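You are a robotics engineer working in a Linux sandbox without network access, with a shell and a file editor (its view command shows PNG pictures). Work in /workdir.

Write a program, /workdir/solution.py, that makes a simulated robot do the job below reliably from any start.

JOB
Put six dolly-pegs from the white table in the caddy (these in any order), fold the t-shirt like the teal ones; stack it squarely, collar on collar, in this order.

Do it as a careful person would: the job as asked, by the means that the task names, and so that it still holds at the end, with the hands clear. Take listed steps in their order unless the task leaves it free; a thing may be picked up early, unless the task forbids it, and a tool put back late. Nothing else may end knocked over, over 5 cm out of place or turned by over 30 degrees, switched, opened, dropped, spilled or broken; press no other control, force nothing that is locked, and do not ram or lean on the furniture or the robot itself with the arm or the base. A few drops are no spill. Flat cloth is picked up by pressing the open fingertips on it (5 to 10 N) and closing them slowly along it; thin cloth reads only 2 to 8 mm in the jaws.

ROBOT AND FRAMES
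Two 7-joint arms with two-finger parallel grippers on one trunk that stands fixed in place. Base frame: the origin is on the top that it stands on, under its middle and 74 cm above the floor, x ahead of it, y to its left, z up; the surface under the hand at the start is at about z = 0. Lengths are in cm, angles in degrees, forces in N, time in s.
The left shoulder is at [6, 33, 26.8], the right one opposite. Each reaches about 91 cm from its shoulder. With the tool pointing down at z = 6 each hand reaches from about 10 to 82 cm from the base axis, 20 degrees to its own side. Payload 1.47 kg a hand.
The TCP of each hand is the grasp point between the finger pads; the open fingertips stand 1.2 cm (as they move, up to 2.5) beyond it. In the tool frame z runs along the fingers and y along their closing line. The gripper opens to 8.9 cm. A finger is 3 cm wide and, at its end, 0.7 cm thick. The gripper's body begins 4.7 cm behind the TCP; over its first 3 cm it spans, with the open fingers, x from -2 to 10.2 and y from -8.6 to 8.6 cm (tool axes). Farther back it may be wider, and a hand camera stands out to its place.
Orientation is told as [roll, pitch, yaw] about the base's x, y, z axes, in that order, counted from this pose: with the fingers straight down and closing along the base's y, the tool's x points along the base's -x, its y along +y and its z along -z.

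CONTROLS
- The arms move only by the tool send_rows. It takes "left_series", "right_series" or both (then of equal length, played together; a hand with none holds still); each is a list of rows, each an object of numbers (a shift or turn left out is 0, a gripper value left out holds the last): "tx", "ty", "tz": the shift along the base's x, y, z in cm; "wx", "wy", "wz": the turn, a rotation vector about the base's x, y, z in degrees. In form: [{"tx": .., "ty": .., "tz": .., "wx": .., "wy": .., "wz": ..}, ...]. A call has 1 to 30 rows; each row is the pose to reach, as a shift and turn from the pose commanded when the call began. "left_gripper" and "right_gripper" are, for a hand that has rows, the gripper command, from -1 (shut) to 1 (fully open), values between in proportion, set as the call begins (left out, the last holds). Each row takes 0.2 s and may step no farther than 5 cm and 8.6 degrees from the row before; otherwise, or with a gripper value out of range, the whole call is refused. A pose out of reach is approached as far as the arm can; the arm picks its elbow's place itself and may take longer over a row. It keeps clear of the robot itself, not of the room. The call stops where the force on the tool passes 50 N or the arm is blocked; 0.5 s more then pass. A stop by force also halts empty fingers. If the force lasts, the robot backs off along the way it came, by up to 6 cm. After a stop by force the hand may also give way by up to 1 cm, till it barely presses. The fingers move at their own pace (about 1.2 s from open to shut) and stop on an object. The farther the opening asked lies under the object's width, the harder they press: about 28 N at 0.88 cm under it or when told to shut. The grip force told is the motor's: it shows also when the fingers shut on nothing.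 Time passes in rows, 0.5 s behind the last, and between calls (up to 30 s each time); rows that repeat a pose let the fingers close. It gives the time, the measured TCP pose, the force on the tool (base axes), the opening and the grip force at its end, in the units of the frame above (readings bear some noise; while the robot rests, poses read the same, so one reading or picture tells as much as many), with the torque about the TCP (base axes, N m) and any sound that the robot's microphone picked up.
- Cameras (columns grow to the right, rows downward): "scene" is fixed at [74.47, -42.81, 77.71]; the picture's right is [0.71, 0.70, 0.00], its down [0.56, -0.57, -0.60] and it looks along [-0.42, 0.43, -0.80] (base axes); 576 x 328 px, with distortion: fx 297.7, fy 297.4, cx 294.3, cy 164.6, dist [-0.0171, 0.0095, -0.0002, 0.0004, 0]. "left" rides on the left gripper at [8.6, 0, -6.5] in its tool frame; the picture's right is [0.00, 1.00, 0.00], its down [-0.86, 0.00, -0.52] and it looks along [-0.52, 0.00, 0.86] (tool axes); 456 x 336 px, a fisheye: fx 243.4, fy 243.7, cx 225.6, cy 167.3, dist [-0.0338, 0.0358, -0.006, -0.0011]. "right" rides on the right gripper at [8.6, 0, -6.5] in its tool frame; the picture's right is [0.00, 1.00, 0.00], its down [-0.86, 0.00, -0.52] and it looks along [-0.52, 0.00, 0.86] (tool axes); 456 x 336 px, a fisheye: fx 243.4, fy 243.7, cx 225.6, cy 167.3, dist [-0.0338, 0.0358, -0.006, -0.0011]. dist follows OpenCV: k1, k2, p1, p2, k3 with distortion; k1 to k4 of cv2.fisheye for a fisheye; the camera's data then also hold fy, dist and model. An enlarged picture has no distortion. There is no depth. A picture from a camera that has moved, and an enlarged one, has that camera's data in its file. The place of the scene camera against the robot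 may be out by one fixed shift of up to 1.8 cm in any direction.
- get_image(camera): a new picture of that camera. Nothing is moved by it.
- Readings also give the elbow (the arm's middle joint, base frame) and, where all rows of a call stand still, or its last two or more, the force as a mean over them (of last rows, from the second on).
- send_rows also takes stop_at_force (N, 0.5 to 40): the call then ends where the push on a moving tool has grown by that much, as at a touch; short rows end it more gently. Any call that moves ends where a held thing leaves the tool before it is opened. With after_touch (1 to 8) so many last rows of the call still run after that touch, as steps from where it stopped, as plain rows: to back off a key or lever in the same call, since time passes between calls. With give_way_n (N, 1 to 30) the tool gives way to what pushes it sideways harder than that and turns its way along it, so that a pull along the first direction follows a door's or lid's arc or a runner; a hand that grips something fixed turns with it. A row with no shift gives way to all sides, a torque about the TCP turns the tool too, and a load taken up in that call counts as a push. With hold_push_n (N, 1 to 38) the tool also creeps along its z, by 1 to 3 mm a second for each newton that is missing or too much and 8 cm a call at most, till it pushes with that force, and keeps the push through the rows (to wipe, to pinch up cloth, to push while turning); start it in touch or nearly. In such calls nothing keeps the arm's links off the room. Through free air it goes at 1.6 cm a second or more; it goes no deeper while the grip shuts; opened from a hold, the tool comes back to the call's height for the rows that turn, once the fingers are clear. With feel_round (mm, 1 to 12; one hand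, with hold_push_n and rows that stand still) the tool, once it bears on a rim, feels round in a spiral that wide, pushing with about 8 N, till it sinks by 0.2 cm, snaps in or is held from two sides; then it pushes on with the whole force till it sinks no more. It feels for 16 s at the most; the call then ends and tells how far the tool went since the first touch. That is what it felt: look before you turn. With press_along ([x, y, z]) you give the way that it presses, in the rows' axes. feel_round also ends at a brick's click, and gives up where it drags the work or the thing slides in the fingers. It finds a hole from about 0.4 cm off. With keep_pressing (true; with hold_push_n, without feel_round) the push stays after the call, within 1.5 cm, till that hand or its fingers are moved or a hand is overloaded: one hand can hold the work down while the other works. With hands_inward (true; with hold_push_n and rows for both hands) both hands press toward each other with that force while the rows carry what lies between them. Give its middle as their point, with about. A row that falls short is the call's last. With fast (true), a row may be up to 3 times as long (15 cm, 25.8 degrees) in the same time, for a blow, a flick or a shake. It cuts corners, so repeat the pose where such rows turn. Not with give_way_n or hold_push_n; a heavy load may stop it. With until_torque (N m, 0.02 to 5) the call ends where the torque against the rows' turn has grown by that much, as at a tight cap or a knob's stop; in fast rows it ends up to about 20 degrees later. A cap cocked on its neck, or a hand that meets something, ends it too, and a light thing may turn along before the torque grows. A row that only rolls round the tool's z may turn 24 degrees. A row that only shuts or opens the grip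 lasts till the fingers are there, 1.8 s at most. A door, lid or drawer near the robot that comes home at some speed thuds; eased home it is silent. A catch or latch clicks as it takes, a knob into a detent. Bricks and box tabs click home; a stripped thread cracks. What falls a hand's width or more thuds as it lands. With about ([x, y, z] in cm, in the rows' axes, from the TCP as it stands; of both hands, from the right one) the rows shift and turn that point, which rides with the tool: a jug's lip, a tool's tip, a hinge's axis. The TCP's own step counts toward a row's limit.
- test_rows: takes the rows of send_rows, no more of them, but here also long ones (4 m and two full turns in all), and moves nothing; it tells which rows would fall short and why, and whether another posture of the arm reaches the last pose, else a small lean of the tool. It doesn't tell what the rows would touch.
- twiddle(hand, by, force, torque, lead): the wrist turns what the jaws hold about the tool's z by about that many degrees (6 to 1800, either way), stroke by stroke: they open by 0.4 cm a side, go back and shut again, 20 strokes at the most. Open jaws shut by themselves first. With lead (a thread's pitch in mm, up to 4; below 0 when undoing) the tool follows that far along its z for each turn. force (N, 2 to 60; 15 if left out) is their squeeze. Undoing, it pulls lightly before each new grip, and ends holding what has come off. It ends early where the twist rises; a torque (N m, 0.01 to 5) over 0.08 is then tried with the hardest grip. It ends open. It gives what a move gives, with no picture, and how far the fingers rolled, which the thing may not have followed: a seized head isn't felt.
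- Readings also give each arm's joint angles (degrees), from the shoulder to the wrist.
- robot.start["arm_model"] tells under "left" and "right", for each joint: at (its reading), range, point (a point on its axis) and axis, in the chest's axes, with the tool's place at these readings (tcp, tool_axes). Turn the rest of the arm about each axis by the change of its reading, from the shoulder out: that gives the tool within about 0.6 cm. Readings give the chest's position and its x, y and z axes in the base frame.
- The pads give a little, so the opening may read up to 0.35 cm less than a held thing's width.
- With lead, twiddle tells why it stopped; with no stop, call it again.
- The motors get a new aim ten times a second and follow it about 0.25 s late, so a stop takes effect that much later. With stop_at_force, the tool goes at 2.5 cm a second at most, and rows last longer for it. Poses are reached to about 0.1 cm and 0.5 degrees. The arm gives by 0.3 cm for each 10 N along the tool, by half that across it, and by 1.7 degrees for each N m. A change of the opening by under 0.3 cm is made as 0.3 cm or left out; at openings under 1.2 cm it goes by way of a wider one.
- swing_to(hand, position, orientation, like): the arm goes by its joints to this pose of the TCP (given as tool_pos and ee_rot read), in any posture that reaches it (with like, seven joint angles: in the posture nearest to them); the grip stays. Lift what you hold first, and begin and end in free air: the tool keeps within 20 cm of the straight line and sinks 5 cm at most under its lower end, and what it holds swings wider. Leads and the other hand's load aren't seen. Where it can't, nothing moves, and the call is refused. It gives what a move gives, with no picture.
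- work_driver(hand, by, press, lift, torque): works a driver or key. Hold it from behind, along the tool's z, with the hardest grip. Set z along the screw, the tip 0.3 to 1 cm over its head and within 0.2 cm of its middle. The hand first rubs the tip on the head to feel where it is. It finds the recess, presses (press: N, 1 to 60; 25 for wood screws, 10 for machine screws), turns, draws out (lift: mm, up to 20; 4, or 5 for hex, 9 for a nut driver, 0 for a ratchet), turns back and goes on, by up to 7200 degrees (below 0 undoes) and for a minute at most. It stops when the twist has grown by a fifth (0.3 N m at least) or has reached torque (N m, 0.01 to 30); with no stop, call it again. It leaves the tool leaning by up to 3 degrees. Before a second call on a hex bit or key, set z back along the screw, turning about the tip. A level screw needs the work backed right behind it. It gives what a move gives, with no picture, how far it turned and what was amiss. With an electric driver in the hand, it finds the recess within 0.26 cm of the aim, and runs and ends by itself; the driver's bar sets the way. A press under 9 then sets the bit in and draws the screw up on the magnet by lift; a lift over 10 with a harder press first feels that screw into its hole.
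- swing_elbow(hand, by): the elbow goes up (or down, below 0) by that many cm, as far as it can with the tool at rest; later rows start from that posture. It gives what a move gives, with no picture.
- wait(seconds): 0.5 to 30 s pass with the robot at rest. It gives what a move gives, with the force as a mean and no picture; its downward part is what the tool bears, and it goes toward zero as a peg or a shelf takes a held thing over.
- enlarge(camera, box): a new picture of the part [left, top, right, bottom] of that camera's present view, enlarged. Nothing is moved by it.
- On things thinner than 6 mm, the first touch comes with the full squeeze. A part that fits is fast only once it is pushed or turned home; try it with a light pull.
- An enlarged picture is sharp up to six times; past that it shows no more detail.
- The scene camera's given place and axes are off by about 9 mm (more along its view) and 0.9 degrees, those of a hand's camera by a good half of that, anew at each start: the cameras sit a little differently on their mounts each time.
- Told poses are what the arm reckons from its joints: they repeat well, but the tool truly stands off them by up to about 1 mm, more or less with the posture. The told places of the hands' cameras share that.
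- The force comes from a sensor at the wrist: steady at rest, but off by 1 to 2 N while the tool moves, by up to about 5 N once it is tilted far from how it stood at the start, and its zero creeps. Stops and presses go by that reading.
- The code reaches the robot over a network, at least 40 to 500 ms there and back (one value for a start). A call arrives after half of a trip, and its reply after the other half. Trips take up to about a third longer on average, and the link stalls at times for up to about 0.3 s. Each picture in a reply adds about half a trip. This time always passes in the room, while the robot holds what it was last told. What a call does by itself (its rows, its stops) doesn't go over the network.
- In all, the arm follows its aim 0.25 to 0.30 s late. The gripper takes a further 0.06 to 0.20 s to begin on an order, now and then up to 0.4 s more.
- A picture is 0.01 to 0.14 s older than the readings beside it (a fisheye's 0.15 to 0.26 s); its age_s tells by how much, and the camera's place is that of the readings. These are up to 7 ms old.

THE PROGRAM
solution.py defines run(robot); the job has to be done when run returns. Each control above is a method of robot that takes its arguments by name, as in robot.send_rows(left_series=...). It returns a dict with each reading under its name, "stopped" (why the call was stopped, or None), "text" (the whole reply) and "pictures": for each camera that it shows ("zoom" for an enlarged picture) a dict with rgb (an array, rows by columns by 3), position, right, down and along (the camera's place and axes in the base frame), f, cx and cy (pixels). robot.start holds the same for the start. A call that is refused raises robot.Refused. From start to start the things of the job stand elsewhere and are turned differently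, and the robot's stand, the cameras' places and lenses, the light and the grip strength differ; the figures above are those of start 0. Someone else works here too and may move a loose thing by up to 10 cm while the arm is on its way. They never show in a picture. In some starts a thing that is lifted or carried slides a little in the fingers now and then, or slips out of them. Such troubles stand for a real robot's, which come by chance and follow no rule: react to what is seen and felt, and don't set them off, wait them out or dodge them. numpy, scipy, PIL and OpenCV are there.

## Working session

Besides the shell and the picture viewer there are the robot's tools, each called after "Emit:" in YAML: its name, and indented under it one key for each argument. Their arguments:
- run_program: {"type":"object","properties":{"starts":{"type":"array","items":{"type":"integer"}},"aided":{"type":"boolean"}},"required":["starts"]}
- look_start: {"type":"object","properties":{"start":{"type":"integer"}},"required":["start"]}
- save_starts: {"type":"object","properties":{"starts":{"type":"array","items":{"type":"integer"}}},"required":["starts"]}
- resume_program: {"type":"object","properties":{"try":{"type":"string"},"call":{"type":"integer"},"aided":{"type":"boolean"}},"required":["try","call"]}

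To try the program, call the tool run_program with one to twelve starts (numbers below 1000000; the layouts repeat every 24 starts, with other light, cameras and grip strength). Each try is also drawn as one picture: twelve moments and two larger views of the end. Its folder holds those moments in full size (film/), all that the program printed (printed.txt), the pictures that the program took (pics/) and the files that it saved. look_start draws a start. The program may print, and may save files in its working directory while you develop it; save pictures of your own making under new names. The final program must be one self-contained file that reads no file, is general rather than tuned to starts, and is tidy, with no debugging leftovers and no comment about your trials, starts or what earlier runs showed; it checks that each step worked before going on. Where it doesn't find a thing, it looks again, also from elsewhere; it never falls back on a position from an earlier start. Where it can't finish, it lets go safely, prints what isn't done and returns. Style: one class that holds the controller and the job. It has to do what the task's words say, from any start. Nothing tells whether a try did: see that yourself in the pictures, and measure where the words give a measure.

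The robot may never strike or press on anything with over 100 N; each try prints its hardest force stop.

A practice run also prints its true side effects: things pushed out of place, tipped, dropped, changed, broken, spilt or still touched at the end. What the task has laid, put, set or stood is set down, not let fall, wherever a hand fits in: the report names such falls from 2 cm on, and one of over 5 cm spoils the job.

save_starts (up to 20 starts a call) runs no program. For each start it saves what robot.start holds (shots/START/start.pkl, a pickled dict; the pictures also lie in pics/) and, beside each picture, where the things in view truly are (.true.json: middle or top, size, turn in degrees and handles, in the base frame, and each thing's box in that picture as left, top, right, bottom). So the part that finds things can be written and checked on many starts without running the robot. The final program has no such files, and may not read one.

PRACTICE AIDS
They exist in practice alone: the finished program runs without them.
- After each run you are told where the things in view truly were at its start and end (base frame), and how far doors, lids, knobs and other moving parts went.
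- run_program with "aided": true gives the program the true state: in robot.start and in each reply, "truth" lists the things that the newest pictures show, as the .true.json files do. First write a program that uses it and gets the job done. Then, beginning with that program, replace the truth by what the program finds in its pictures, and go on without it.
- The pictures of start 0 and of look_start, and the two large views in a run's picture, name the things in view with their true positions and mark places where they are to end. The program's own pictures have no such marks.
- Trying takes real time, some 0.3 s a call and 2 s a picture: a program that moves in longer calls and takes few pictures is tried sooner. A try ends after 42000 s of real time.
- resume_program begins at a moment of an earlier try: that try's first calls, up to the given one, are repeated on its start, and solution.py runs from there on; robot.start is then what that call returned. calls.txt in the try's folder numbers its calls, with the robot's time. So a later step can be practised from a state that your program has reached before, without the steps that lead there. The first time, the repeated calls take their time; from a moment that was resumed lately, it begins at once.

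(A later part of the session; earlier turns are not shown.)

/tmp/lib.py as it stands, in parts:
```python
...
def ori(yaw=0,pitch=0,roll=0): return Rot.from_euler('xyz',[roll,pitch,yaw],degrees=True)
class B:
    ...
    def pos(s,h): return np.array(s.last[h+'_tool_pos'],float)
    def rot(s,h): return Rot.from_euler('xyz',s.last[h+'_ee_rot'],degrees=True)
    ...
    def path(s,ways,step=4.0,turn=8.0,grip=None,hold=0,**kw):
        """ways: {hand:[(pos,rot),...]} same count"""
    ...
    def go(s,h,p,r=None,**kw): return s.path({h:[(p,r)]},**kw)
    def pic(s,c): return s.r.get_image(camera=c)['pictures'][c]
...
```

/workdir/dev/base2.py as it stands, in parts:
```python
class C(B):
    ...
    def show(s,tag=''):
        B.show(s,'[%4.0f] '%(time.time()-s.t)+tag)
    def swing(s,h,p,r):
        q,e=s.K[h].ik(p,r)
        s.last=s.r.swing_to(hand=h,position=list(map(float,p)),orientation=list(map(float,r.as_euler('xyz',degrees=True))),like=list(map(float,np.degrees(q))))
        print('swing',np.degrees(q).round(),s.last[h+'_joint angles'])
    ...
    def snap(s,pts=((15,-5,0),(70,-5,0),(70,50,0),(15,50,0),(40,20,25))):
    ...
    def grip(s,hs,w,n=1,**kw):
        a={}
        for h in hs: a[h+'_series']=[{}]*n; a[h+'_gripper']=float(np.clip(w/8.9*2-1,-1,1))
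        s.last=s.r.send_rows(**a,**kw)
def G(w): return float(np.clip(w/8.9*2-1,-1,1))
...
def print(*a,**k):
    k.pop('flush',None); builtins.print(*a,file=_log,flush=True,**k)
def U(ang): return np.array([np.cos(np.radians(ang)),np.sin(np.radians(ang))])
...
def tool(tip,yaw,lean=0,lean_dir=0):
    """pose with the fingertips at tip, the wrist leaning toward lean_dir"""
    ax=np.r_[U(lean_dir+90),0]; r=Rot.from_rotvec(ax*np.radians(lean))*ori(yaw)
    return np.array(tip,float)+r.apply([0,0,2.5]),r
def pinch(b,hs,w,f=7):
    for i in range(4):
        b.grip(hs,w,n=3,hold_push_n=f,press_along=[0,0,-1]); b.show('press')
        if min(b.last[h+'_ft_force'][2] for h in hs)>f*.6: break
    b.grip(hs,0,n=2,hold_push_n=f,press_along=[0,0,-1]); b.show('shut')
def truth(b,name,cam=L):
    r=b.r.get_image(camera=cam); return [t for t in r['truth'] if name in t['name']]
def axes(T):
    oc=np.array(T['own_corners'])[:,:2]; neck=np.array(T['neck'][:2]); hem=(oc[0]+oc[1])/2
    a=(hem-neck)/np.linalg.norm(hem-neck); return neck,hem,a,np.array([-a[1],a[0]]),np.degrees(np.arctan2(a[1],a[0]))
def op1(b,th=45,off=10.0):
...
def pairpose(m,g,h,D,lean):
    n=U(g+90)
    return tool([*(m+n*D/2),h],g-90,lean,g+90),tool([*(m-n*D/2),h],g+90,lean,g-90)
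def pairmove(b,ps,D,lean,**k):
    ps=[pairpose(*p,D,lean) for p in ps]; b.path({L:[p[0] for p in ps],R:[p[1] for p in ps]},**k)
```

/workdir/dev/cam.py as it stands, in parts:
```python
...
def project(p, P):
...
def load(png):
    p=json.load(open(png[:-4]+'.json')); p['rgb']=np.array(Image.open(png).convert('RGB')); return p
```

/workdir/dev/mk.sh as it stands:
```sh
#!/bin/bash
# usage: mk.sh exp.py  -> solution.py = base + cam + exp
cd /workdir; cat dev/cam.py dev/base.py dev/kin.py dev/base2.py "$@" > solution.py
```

View /tmp/o.png

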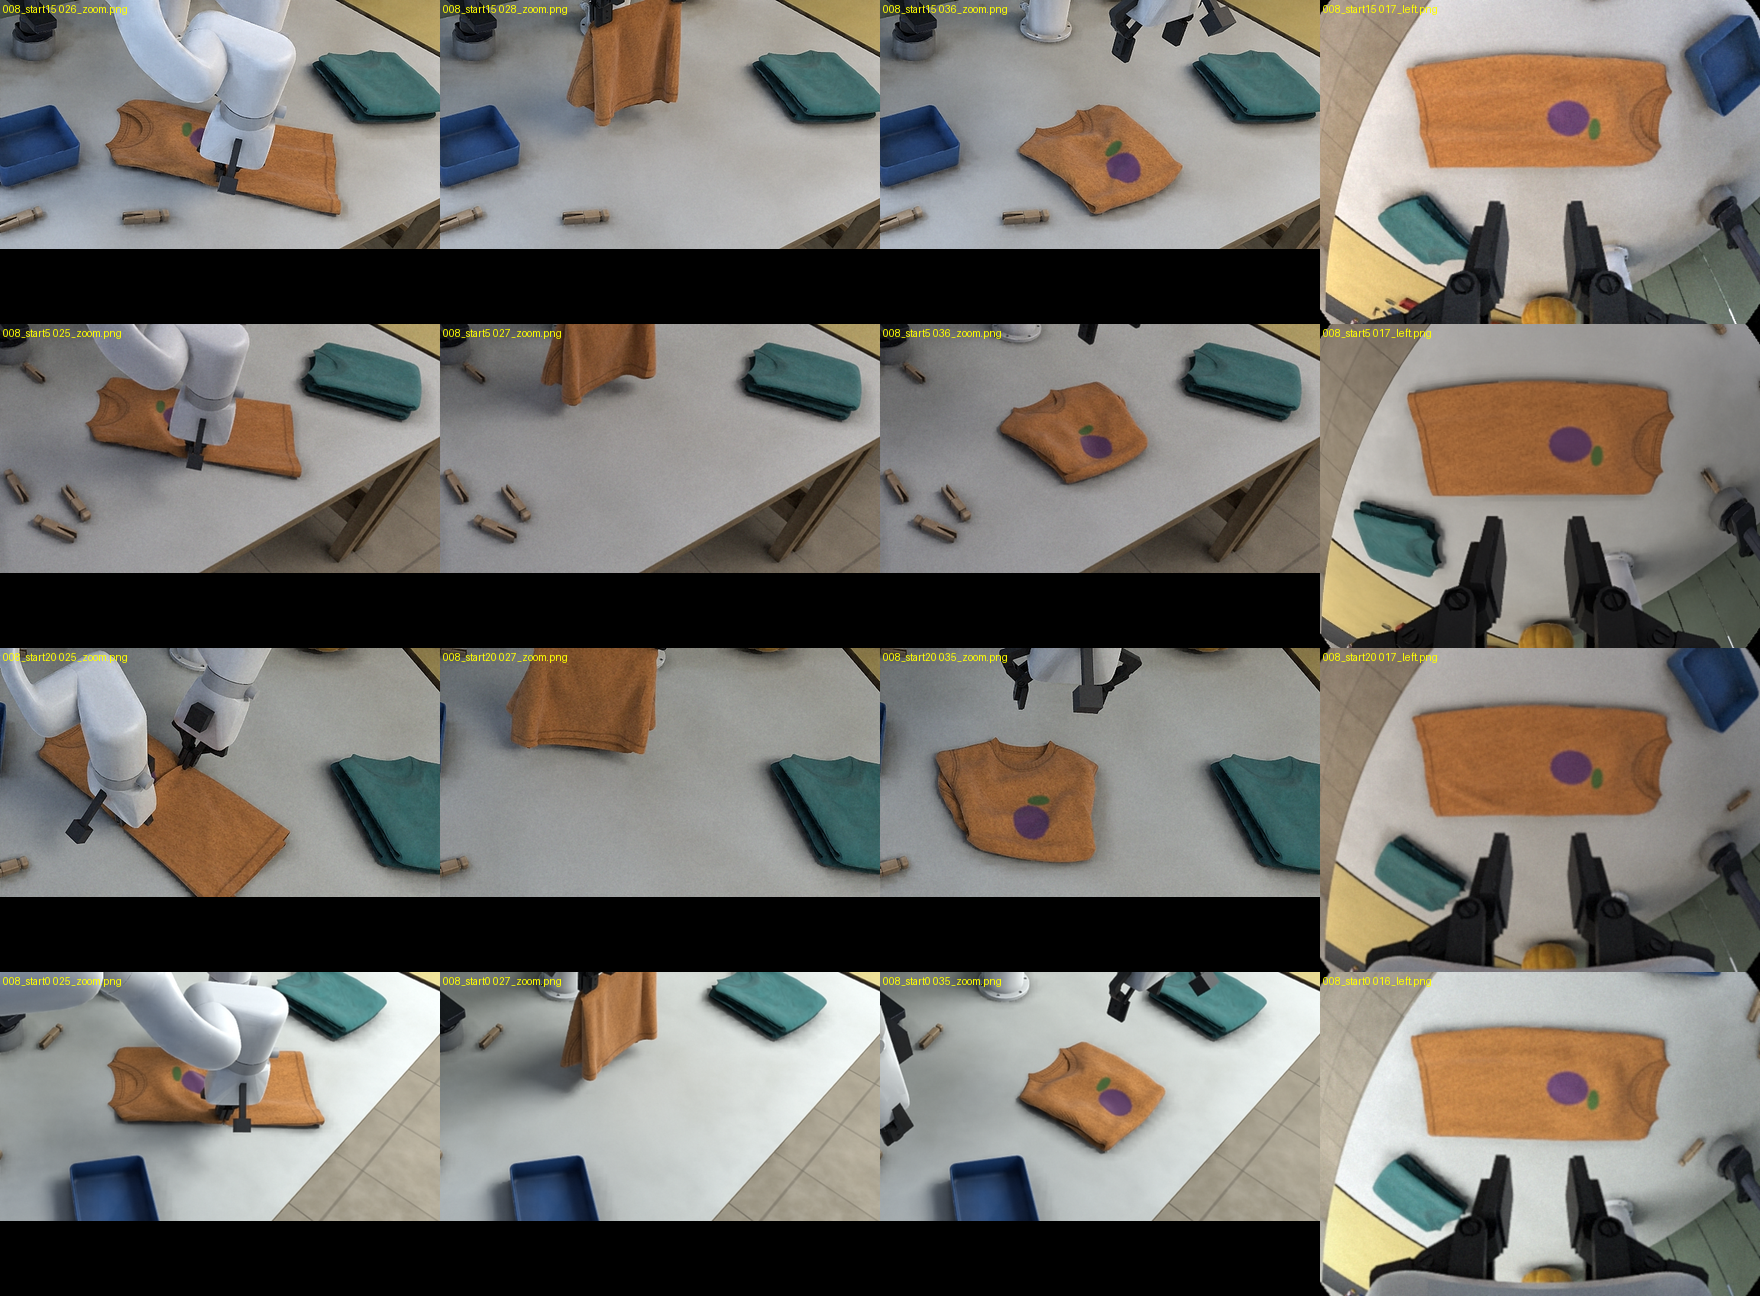

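```bash
cd /workdir; cat > dev/m1.py <<'E'
import sys,glob,re,ast; sys.path.insert(0,'dev')
from cam import *
for s in (10,15,6,5,20,16,0,11):
    d=f'runs/008_start{s}'; p=load(sorted(glob.glob(d+'/pics/*_left.png'))[2]); lg=open(d+'/log.txt').read()
    T=[ast.literal_eval(l) for l in lg.splitlines() if l.startswith("{'name': 'small")][0]
    lay=[l for l in lg.splitlines() if '] lay' in l][0]; P=[np.array(ast.literal_eval(m)) for m in re.findall(r'\| [lr] (\[[^\]]*\])',lay)]
    a=np.array([1,1])/2**.5; l=np.array([-a[1],a[0]]); n=np.array(T['neck'][:2])
    A,Lt=np.meshgrid(np.arange(-5,50,.1),np.arange(-15,15,.1),indexing='ij')
    W=n+A[...,None]*a+Lt[...,None]*l
    uv=project(p,np.dstack([W,np.full(A.shape,.7)])).astype(np.float32); im=cv2.remap(p['rgb'],uv[...,0],uv[...,1],1).astype(float)
    m=(im[...,0]-im[...,2])/(im.sum(-1)+1)>.15
    print(s,'hands lat',[round((q[:2]-n)@l,1) for q in P],'along',[round((q[:2]-n)@a,1) for q in P],[(u,round(Lt[0][m[int((u+5)*10)]].min(),1),round(Lt[0][m[int((u+5)*10)]].max(),1)) for u in (4,22,40)],round(A[m].min(),1),round(A[m].max(),1))
E
python3 dev/m1.py | sed 's/np.float64//g'
cat > dev/e6.py <<'E'
def run(robot):
    b=C(robot)
    var={45.79:0,50.56:1,38.99:2,45.8:3,45.4:4,53.78:5,45.97:6,49.15:7,45.86:8,45.68:9,45.87:10,46.1:11}[robot.start['left_tool_pos'][0]]
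    pile,Cc=op1(b,th=40)
    T=truth(b,'orange')[0]; print(T); neck,hem,a,l,yaw=axes(T)
    yaw=40; a=U(yaw); l=U(yaw+90); mid=neck+a*22.3; mid=mid+l*((Cc-mid)@l-0.1)
    pts=((20,0,0),(65,0,0),(65,50,0),(20,50,0),(40,20,25)); P=Cc+[0,-2]
    if var<6:
        D,w,F=[(15.5,4,12),(15.5,6,7),(16,6,18),(16,3,18),(16,4,3.5),(17.5,5,8)][var]; lean=0
        pl,pr=pairpose(mid,yaw,15,D+10,lean); b.swing(L,*pl); b.go(R,*pr)
        pairmove(b,[(mid,yaw,8),(mid,yaw,1.0)],D,lean,grip=G(w)); b.show('above'); pinch(b,[L,R],w,F); b.pic(L); b.pic(R)
        hang=23.3-w/2
        pairmove(b,[(mid,yaw,10),(mid,yaw,hang+2),(P-[11.5,0],0,hang+2)],D+.3,lean,step=3,hold=1); b.show('hang'); b.snap(pts); b.pic(L); b.pic(R)
        pairmove(b,[(P-[10,0],0,hang-1),(P+[12.5-w/2,0],0,1.8)],D+.3,lean,step=3); b.show('lay')
        b.grip([L,R],3,n=1)
        b.path({L:[(b.pos(L)+[1,0,5],None),(b.pos(L)+[0,8,20],None),([P[0],P[1]+5,30],ori(270))],R:[(b.pos(R)+[1,0,5],None),(b.pos(R)+[0,-8,20],None),([40,-25,30],None)]},grip=G(3)); b.show('up')
    else:
        w,inner,F,lean=[(4,2.7,7,0),(5,3.7,7,0),(4,2.7,7,45),(6,4.5,10,30),(3.5,2.2,12,45),(5,3.7,12,55)][var-6]
        D=2*(9.4-inner+w/2); mid=mid-a*1.5
        def pp(m,g,h,D,lean=0):
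            n=U(g+90); return tool([*(m+n*D/2),h],g+180,lean,g+90),tool([*(m-n*D/2),h],g+180,lean,g-90)
        def mv(ps,**k):
            ps=[pp(*p) for p in ps]; b.path({L:[p[0] for p in ps],R:[p[1] for p in ps]},**k)
        mv([(mid,yaw,15,D+10),(mid,yaw,8,D),(mid,yaw,1,D)],grip=G(w)); b.show('above'); pinch(b,[L,R],w,F); b.pic(L); b.pic(R)
        D2=2*(9.4-inner)+.8; hang=21.5
        mv([(mid,yaw,2,D2+.5),(mid,yaw,10,D2,lean/2),(mid,yaw,hang+2,D2,lean),(P-[11.5,0],0,hang+2,D2,lean)],step=3,hold=1); b.show('hang'); b.snap(pts); b.pic(L); b.pic(R)
        mv([(P-[10,0],0,hang-1,D2,lean),(P+[10,0],0,2.0,D2,lean)],step=3); b.show('lay')
        b.grip([L,R],2.5,n=1)
        back={h:b.rot(h).apply([0,0,1]) for h in (L,R)}
        b.path({L:[(b.pos(L)+back[L]*6,None),(b.pos(L)+[0,8,20],ori(180)),([P[0],P[1]+5,30],None)],R:[(b.pos(R)+back[R]*6,None),(b.pos(R)+[0,-8,20],ori(180)),([40,-25,30],None)]},grip=G(2.5)); b.show('up')
    b.go(L,[P[0]-3,P[1]+3,22],ori(180),grip=1); b.snap(pts); robot.enlarge(camera=L,box=[100,0,350,250])
    b.go(L,[P[0]-3,P[1]-3,22],ori(180)); robot.enlarge(camera=L,box=[100,0,350,250])
E
dev/mk.sh dev/e6.py
```

```text
10 hands lat [(-8.8), (-8.7)] along [(41.5), (2.7)] [(4, (-9.7), (9.4)), (22, (-9.5), (9.2)), (40, (-9.7), (9.0))] -0.2 44.1
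15 hands lat [(-8.7), (-8.5)] along [(41.2), (2.4)] [(4, (-10.2), (9.2)), (22, (-10.1), (9.5)), (40, (-9.9), (9.6))] -1.2 43.9
6 hands lat [(-8.8), (-8.8)] along [(41.5), (2.6)] [(4, (-10.1), (9.8)), (22, (-9.6), (10.0)), (40, (-9.8), (10.4))] -0.8 44.3
5 hands lat [(-8.4), (-8.5)] along [(41.7), (2.9)] [(4, (-9.9), (10.3)), (22, (-9.8), (10.3)), (40, (-9.4), (10.7))] -1.0 44.4
20 hands lat [(-9.4), (-9.2)] along [(41.6), (2.8)] [(4, (-10.7), (8.7)), (22, (-10.5), (8.8)), (40, (-10.4), (9.0))] -1.3 42.8
16 hands lat [(-9.0), (-9.0)] along [(40.9), (2.3)] [(4, (-10.2), (9.6)), (22, (-9.8), (9.7)), (40, (-9.7), (10.2))] -2.3 42.8
0 hands lat [(-8.8), (-8.6)] along [(41.2), (2.4)] [(4, (-9.9), (9.6)), (22, (-10.0), (9.3)), (40, (-10.4), (8.8))] -0.7 42.9
11 hands lat [(-9.1), (-9.0)] along [(41.0), (2.3)] [(4, (-9.8), (8.9)), (22, (-9.9), (9.4)), (40, (-10.0), (10.1))] -0.1 43.5
```

```bash
cd /workdir; ls; ls dev runs | head -80; cat dev/base.py dev/base2.py dev/e6.py
```

```text
dev
pics
runs
shots
solution.py
start0
dev:
base.py
base2.py
cam.py
e1.py
e2.py
e3.py
e4.py
e5.py
e6.py
kin.py
m1.py
mk.sh
ov.py
pick.py
sheet.py

runs:
003_start11
004_start11
005_start10
006_start10
006_start15
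006_start6
007_start10
007_start15
007_start16
007_start20
007_start5
007_start6
008_start0
008_start10
008_start11
008_start15
008_start16
008_start20
008_start5
008_start6
import numpy as np, cv2, time
from scipy.spatial.transform import Rotation as Rot
R0=np.diag([-1.,1,-1])
def ori(yaw=0,pitch=0,roll=0): return Rot.from_euler('xyz',[roll,pitch,yaw],degrees=True)
class B:
    def __init__(s,robot):
        s.r=robot; s.last=robot.start; s.n=0
    def pos(s,h): return np.array(s.last[h+'_tool_pos'],float)
    def rot(s,h): return Rot.from_euler('xyz',s.last[h+'_ee_rot'],degrees=True)
    def show(s,tag=''):
        l=s.last
        print(tag,'t=%.1f'%l['clock'],l['stopped'],*[f"| {h[0]} {l[h+'_tool_pos']} {l[h+'_ee_rot']} F{l[h+'_ft_force']} w{l[h+'_gripper_width']} g{l[h+'_gripper_force']}" for h in('left','right')],flush=True)
    def path(s,ways,step=4.0,turn=8.0,grip=None,hold=0,**kw):
        """ways: {hand:[(pos,rot),...]} same count"""
        hs=list(ways); cur={h:(s.pos(h),s.rot(h)) for h in hs}; seq={h:[] for h in hs}
        prev=dict(cur)
        for k in range(len(ways[hs[0]])):
            tg={}
            for h in hs:
                p,r=ways[h][k]
                tg[h]=(prev[h][0] if p is None else np.array(p,float),prev[h][1] if r is None else r)
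            n=max(max(np.linalg.norm(tg[h][0]-prev[h][0])/step,np.degrees((tg[h][1]*prev[h][1].inv()).magnitude())/turn) for h in hs)
            n=max(1,int(np.ceil(n)))
            for h in hs:
                rv=(tg[h][1]*prev[h][1].inv()).as_rotvec()
                for i in range(1,n+1):
                    seq[h].append((prev[h][0]+(tg[h][0]-prev[h][0])*i/n,Rot.from_rotvec(rv*i/n)*prev[h][1]))
            prev=tg
        for h in hs: seq[h]+= [seq[h][-1]]*hold
        N=len(seq[hs[0]])
        for a in range(0,N,30):
            args={}
            for h in hs:
                rows=[]
                for p,r in seq[h][a:a+30]:
                    d=p-cur[h][0]; w=(r*cur[h][1].inv()).as_rotvec(degrees=True)
                    rows.append(dict(zip(('tx','ty','tz','wx','wy','wz'),map(float,[*d,*w]))))
                args[h+'_series']=rows
                if grip is not None: args[h+'_gripper']=float(grip[h] if isinstance(grip,dict) else grip)
                cur[h]=seq[h][min(a+29,N-1)]
            s.last=s.r.send_rows(**args,**kw)
            if s.last['stopped']: break
        return s.last
    def go(s,h,p,r=None,**kw): return s.path({h:[(p,r)]},**kw)
    def pic(s,c): return s.r.get_image(camera=c)['pictures'][c]
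class C(B):
    def __init__(s,robot):
        B.__init__(s,robot); s.K=kins(robot.start) if 'arm_model' in robot.start else None; s.t=time.time()
    def show(s,tag=''):
        B.show(s,'[%4.0f] '%(time.time()-s.t)+tag)
    def swing(s,h,p,r):
        q,e=s.K[h].ik(p,r)
        s.last=s.r.swing_to(hand=h,position=list(map(float,p)),orientation=list(map(float,r.as_euler('xyz',degrees=True))),like=list(map(float,np.degrees(q))))
        print('swing',np.degrees(q).round(),s.last[h+'_joint angles'])
    def shirt(s):
        tr=s.last.get('truth') or []
        for t in tr:
            if 'orange' in t['name']: return t
    def snap(s,pts=((15,-5,0),(70,-5,0),(70,50,0),(15,50,0),(40,20,25))):
        p=s.r.start['pictures'].get('scene') if not hasattr(s,'sc') else s.sc
        if p is None: p=s.pic('scene')
        s.sc=p
        uv=project(p,pts); H,W=p['rgb'].shape[:2]
        box=[max(0,uv[:,0].min()),max(0,uv[:,1].min()),min(W,uv[:,0].max()),min(H,uv[:,1].max())]
        r=s.r.enlarge(camera='scene',box=[int(v) for v in box])
        for t in r.get('truth') or []:
            if 'orange' in t['name']: print('   T',{k:t[k] for k in t if k not in('name','corners','box')})
    def grip(s,hs,w,n=1,**kw):
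        a={}
        for h in hs: a[h+'_series']=[{}]*n; a[h+'_gripper']=float(np.clip(w/8.9*2-1,-1,1))
        s.last=s.r.send_rows(**a,**kw)
def G(w): return float(np.clip(w/8.9*2-1,-1,1))
import builtins
_log=open('log.txt','w')
def print(*a,**k):
    k.pop('flush',None); builtins.print(*a,file=_log,flush=True,**k)
def U(ang): return np.array([np.cos(np.radians(ang)),np.sin(np.radians(ang))])
L,R='left','right'
def tool(tip,yaw,lean=0,lean_dir=0):
    """pose with the fingertips at tip, the wrist leaning toward lean_dir"""
    ax=np.r_[U(lean_dir+90),0]; r=Rot.from_rotvec(ax*np.radians(lean))*ori(yaw)
    return np.array(tip,float)+r.apply([0,0,2.5]),r
def pinch(b,hs,w,f=7):
    for i in range(4):
        b.grip(hs,w,n=3,hold_push_n=f,press_along=[0,0,-1]); b.show('press')
        if min(b.last[h+'_ft_force'][2] for h in hs)>f*.6: break
    b.grip(hs,0,n=2,hold_push_n=f,press_along=[0,0,-1]); b.show('shut')
def truth(b,name,cam=L):
    r=b.r.get_image(camera=cam); return [t for t in r['truth'] if name in t['name']]
def axes(T):
    oc=np.array(T['own_corners'])[:,:2]; neck=np.array(T['neck'][:2]); hem=(oc[0]+oc[1])/2
    a=(hem-neck)/np.linalg.norm(hem-neck); return neck,hem,a,np.array([-a[1],a[0]]),np.degrees(np.arctan2(a[1],a[0]))
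def op1(b,th=45,off=10.0):
    neck,hem,a,l,yaw=axes(b.r.start['truth'][[t['name'] for t in b.r.start['truth']].index('small orange t-shirt')])
    S=neck+a*3.2-l*off; H=hem-a*2.0-l*off; Cc=(neck+hem)/2+[0,-1]
    b.swing(L,[45,neck[1]+38,28],ori(180)); pile=max(truth(b,'teal'),key=lambda t:t['centre'][2]); print(pile)
    b.go(L,[*(H+[-8,8]),20],ori(180+yaw)); b.swing(R,[*(S+[5,-12]),20],ori(180+yaw))
    b.path({L:[([*H,8],None),([*H,3.1],None)],R:[([*S,8],None),([*S,3.1],None)]},grip=G(3)); pinch(b,[L,R],3)
    D=np.linalg.norm(H-S)+0.5; M=(H+S)/2
    def mv(ps,**k):
        b.path({L:[tool([*(m+U(g)*D/2),h],180+g) for m,g,h in ps],R:[tool([*(m-U(g)*D/2),h],180+g) for m,g,h in ps]},**k)
    v=U(th-90); F=Cc+v*9
    mv([(M+[0,2],yaw,10),(M+[0,4],yaw+20,24),(F-3.5*v,th,36.5)],hold=1,grip=-1); b.show('hang')
    mv([(F+v*u,th,h) for u,h in [(-3.5,34.8),(-19.5,20),(0,1)]],step=3); b.show('lay')
    b.grip([L,R],3,n=1)
    b.path({L:[(b.pos(L)+[*v,5],None),(b.pos(L)+[0,0,20],None),([*(Cc+5*v),30],ori(90+th))],R:[(b.pos(R)+[*v,5],None),(b.pos(R)+[0,0,25],None),([40,-25,30],ori(90+th))]}); b.show('up')
    return pile,Cc
def pairpose(m,g,h,D,lean):
    n=U(g+90)
    return tool([*(m+n*D/2),h],g-90,lean,g+90),tool([*(m-n*D/2),h],g+90,lean,g-90)
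def pairmove(b,ps,D,lean,**k):
    ps=[pairpose(*p,D,lean) for p in ps]; b.path({L:[p[0] for p in ps],R:[p[1] for p in ps]},**k)
def run(robot):
    b=C(robot)
    var={45.79:0,50.56:1,38.99:2,45.8:3,45.4:4,53.78:5,45.97:6,49.15:7,45.86:8,45.68:9,45.87:10,46.1:11}[robot.start['left_tool_pos'][0]]
    pile,Cc=op1(b,th=40)
    T=truth(b,'orange')[0]; print(T); neck,hem,a,l,yaw=axes(T)
    yaw=40; a=U(yaw); l=U(yaw+90); mid=neck+a*22.3; mid=mid+l*((Cc-mid)@l-0.1)
    pts=((20,0,0),(65,0,0),(65,50,0),(20,50,0),(40,20,25)); P=Cc+[0,-2]
    if var<6:
        D,w,F=[(15.5,4,12),(15.5,6,7),(16,6,18),(16,3,18),(16,4,3.5),(17.5,5,8)][var]; lean=0
        pl,pr=pairpose(mid,yaw,15,D+10,lean); b.swing(L,*pl); b.go(R,*pr)
        pairmove(b,[(mid,yaw,8),(mid,yaw,1.0)],D,lean,grip=G(w)); b.show('above'); pinch(b,[L,R],w,F); b.pic(L); b.pic(R)
        hang=23.3-w/2
        pairmove(b,[(mid,yaw,10),(mid,yaw,hang+2),(P-[11.5,0],0,hang+2)],D+.3,lean,step=3,hold=1); b.show('hang'); b.snap(pts); b.pic(L); b.pic(R)
        pairmove(b,[(P-[10,0],0,hang-1),(P+[12.5-w/2,0],0,1.8)],D+.3,lean,step=3); b.show('lay')
        b.grip([L,R],3,n=1)
        b.path({L:[(b.pos(L)+[1,0,5],None),(b.pos(L)+[0,8,20],None),([P[0],P[1]+5,30],ori(270))],R:[(b.pos(R)+[1,0,5],None),(b.pos(R)+[0,-8,20],None),([40,-25,30],None)]},grip=G(3)); b.show('up')
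    else:
        w,inner,F,lean=[(4,2.7,7,0),(5,3.7,7,0),(4,2.7,7,45),(6,4.5,10,30),(3.5,2.2,12,45),(5,3.7,12,55)][var-6]
        D=2*(9.4-inner+w/2); mid=mid-a*1.5
        def pp(m,g,h,D,lean=0):
            n=U(g+90); return tool([*(m+n*D/2),h],g+180,lean,g+90),tool([*(m-n*D/2),h],g+180,lean,g-90)
        def mv(ps,**k):
            ps=[pp(*p) for p in ps]; b.path({L:[p[0] for p in ps],R:[p[1] for p in ps]},**k)
        mv([(mid,yaw,15,D+10),(mid,yaw,8,D),(mid,yaw,1,D)],grip=G(w)); b.show('above'); pinch(b,[L,R],w,F); b.pic(L); b.pic(R)
        D2=2*(9.4-inner)+.8; hang=21.5
        mv([(mid,yaw,2,D2+.5),(mid,yaw,10,D2,lean/2),(mid,yaw,hang+2,D2,lean),(P-[11.5,0],0,hang+2,D2,lean)],step=3,hold=1); b.show('hang'); b.snap(pts); b.pic(L); b.pic(R)
        mv([(P-[10,0],0,hang-1,D2,lean),(P+[10,0],0,2.0,D2,lean)],step=3); b.show('lay')
        b.grip([L,R],2.5,n=1)
        back={h:b.rot(h).apply([0,0,1]) for h in (L,R)}
        b.path({L:[(b.pos(L)+back[L]*6,None),(b.pos(L)+[0,8,20],ori(180)),([P[0],P[1]+5,30],None)],R:[(b.pos(R)+back[R]*6,None),(b.pos(R)+[0,-8,20],ori(180)),([40,-25,30],None)]},grip=G(2.5)); b.show('up')
    b.go(L,[P[0]-3,P[1]+3,22],ori(180),grip=1); b.snap(pts); robot.enlarge(camera=L,box=[100,0,350,250])
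    b.go(L,[P[0]-3,P[1]-3,22],ori(180)); robot.enlarge(camera=L,box=[100,0,350,250])
```

```bash
cd /workdir; cat dev/cam.py dev/kin.py dev/mk.sh dev/sheet.py dev/pick.py dev/ov.py; wc solution.py
```

```text
import numpy as np, cv2, json, pickle
from PIL import Image
def project(p, P):
    P=np.asarray(P,float); d=P-np.asarray(p['position'])
    x=d@np.asarray(p['right']); y=d@np.asarray(p['down']); z=d@np.asarray(p['along'])
    f=p['f']; fy=p.get('fy',f); m=p.get('model')
    if m=='fisheye':
        r=np.hypot(x,y)+1e-9; th=np.arctan2(r,z); k=p['dist']
        td=th*(1+k[0]*th**2+k[1]*th**4+k[2]*th**6+k[3]*th**8)
        u=x/r*td; v=y/r*td
        u=np.where(th<1.3,u,1e3)
    else:
        zz=np.where(z>1e-3,z,1e-3); a=x/zz; b=y/zz; u,v=a,b
        if m=='radial':
            k=p['dist']; r2=a*a+b*b; g=1+k[0]*r2+k[1]*r2**2+k[4]*r2**3
            u=a*g+2*k[2]*a*b+k[3]*(r2+2*a*a); v=b*g+k[2]*(r2+2*b*b)+2*k[3]*a*b
            u=np.where(r2<4,u,1e3)
    return np.stack([f*u+p['cx'],fy*v+p['cy']],-1)
def ortho(p,x0,x1,y0,y1,s=8,z=0):
    # rows: x increasing downward ; cols: y increasing to the right
    X,Y=np.meshgrid(np.arange(x0,x1,1/s),np.arange(y0,y1,1/s),indexing='ij')
    uv=project(p,np.stack([X,Y,np.full_like(X,z)],-1)).astype(np.float32)
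    return cv2.remap(p['rgb'],uv[...,0],uv[...,1],cv2.INTER_CUBIC)
def grid(im,x0,x1,y0,y1,s,step=10):
    im=im.copy()
    for x in range(int(np.ceil(x0/step))*step,int(x1),step):
        r=int((x-x0)*s); im[r,::4]=(255,255,0); cv2.putText(im,str(x),(0,r-2),0,.4,(255,0,0))
    for y in range(int(np.ceil(y0/step))*step,int(y1),step):
        c=int((y-y0)*s); im[::4,c]=(255,255,0); cv2.putText(im,str(y),(c+2,10),0,.4,(255,0,0))
    return im
def load(png):
    p=json.load(open(png[:-4]+'.json')); p['rgb']=np.array(Image.open(png).convert('RGB')); return p
class Kin:
    def __init__(s,model,chest):
        s.q0=np.radians(model['at']); s.pt=np.array(model['point'],float)+chest; s.ax=np.array(model['axis'],float)
        s.ax/=np.linalg.norm(s.ax,axis=1)[:,None]
        s.tcp=np.array(model['tcp'],float)+chest; s.Rt=Rot.from_matrix(np.array(model['tool_axes']).T).as_matrix()
        s.rng=np.radians(model['range'])
    def fk(s,q):
        R=np.eye(3); t=np.zeros(3); P=[];A=[]
        for i in range(7):
            P.append(R@s.pt[i]+t); A.append(R@s.ax[i])
            Ri=Rot.from_rotvec(s.ax[i]*(q[i]-s.q0[i])).as_matrix()
            t=t+R@(s.pt[i]-Ri@s.pt[i]); R=R@Ri
        return R@s.tcp+t,R@s.Rt,np.array(P),np.array(A)
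    def ik(s,p,rot,q=None,q3=0):
        p=np.array(p,float); Rd=rot.as_matrix()@R0
        if q is None:
            az=np.arctan2(p[1]-s.pt[0][1],p[0]-s.pt[0][0]); sg=s.ax[0][2]
            yaw=np.arctan2(-Rd[1,0],-Rd[0,0]); rel=(yaw-az)%(2*np.pi)
            q=np.array([sg*az,0,q3,1.9,0,1.2,sg*(np.pi-rel)])
        q=np.array(q,float)
        for it in range(60):
            x,R,P,A=s.fk(q)
            e=np.r_[p-x,20*Rot.from_matrix(Rd@R.T).as_rotvec(),20*(q3-q[2])]
            if np.abs(e).max()<.02: break
            J=np.vstack([np.cross(A,x-P).T,20*A.T,20*np.eye(7)[2]])
            dq=np.linalg.solve(J.T@J+1.0*np.eye(7),J.T@e)
            q=np.clip(q+dq*min(1,.3/np.abs(dq).max()),s.rng[:,0],s.rng[:,1])
        return q,np.linalg.norm(e[:6])
def kins(st): return {h:Kin(st['arm_model'][h],np.array(st['chest position'])) for h in('left','right')}
#!/bin/bash
# usage: mk.sh exp.py  -> solution.py = base + cam + exp
cd /workdir; cat dev/cam.py dev/base.py dev/kin.py dev/base2.py "$@" > solution.py
import sys,glob,os
from PIL import Image, ImageDraw
# sheet.py rundir [first] [cols] [width] [filter]
d=sys.argv[1]; d=d if os.path.isdir(d) else sorted(glob.glob(f'/workdir/runs/{d}*'))[-1]
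first=sys.argv[2] if len(sys.argv)>2 else '1'; cols=int(sys.argv[3]) if len(sys.argv)>3 else 4; w=int(sys.argv[4]) if len(sys.argv)>4 else 440
flt=sys.argv[5] if len(sys.argv)>5 else ''
a,b=(map(int,first.split('-')) if '-' in first else (int(first),9999))
fs=[f for f in sorted(glob.glob(d+'/pics/*.png')) if a<=int(os.path.basename(f).split('_')[0])<=b and flt in os.path.basename(f)]
ims=[Image.open(f).convert('RGB') for f in fs]; ims=[i.resize((w,int(i.height*w/i.width)),Image.LANCZOS) for i in ims]
h=max(i.height for i in ims); W=Image.new('RGB',(w*cols,h*((len(ims)+cols-1)//cols)))
for k,(i,f) in enumerate(zip(ims,fs)):
    ImageDraw.Draw(i).text((3,3),os.path.basename(f),fill=(255,255,0)); W.paste(i,(w*(k%cols),h*(k//cols)))
W.save('/tmp/o.png'); print(W.size,len(fs))
import sys,glob,os
from PIL import Image, ImageDraw
# pick.py cols width run:cam:idx[,idx..] ...
if os.path.exists('/tmp/o.png'): os.remove('/tmp/o.png')
cols=int(sys.argv[1]); w=int(sys.argv[2]); ims=[]
for a in sys.argv[3:]:
    r,c,ii=a.split(':'); d='/workdir/runs/'+r
    if not os.path.isdir(d): d=sorted(glob.glob(d+'*'))[0]
    fs=sorted(glob.glob(f'{d}/pics/*_{c}.png'))
    for i in ii.split(','):
        f=fs[int(i)]; im=Image.open(f).convert('RGB'); k=min(w/im.width,w*.75/im.height); im=im.resize((int(im.width*k),int(im.height*k)),Image.LANCZOS)
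        ImageDraw.Draw(im).text((3,3),r+' '+os.path.basename(f),fill=(255,255,0)); ims.append(im)
h=max(i.height for i in ims); W=Image.new('RGB',(w*cols,h*((len(ims)+cols-1)//cols)))
for k,i in enumerate(ims): W.paste(i,(w*(k%cols),h*(k//cols)))
W.save('/tmp/o.png')
import sys,glob,os; sys.path.insert(0,'/workdir/dev')
from cam import *
# ov.py x0,x1,y0,y1,scale,z cols  run:cam:idx ...
v=list(map(float,sys.argv[1].split(','))); b=v[:4]; s=v[4]; z=v[5]; cols=int(sys.argv[2]); ims=[]
if os.path.exists('/tmp/o.png'): os.remove('/tmp/o.png')
for a in sys.argv[3:]:
    r,c,i=a.split(':'); d=sorted(glob.glob(f'/workdir/runs/{r}*'))[0]
    f=sorted(glob.glob(f'{d}/pics/*_{c}.png'))[int(i)]
    im=grid(ortho(load(f),*b,s=s,z=z),*b,s,5); cv2.putText(im,r+' '+os.path.basename(f),(20,im.shape[0]-8),0,.45,(255,255,255)); ims.append(im)
while len(ims)%cols: ims.append(ims[0]*0)
Image.fromarray(np.vstack([np.hstack(ims[i:i+cols]) for i in range(0,len(ims),cols)])).save('/tmp/o.png')
  205   625 11918 solution.py
```

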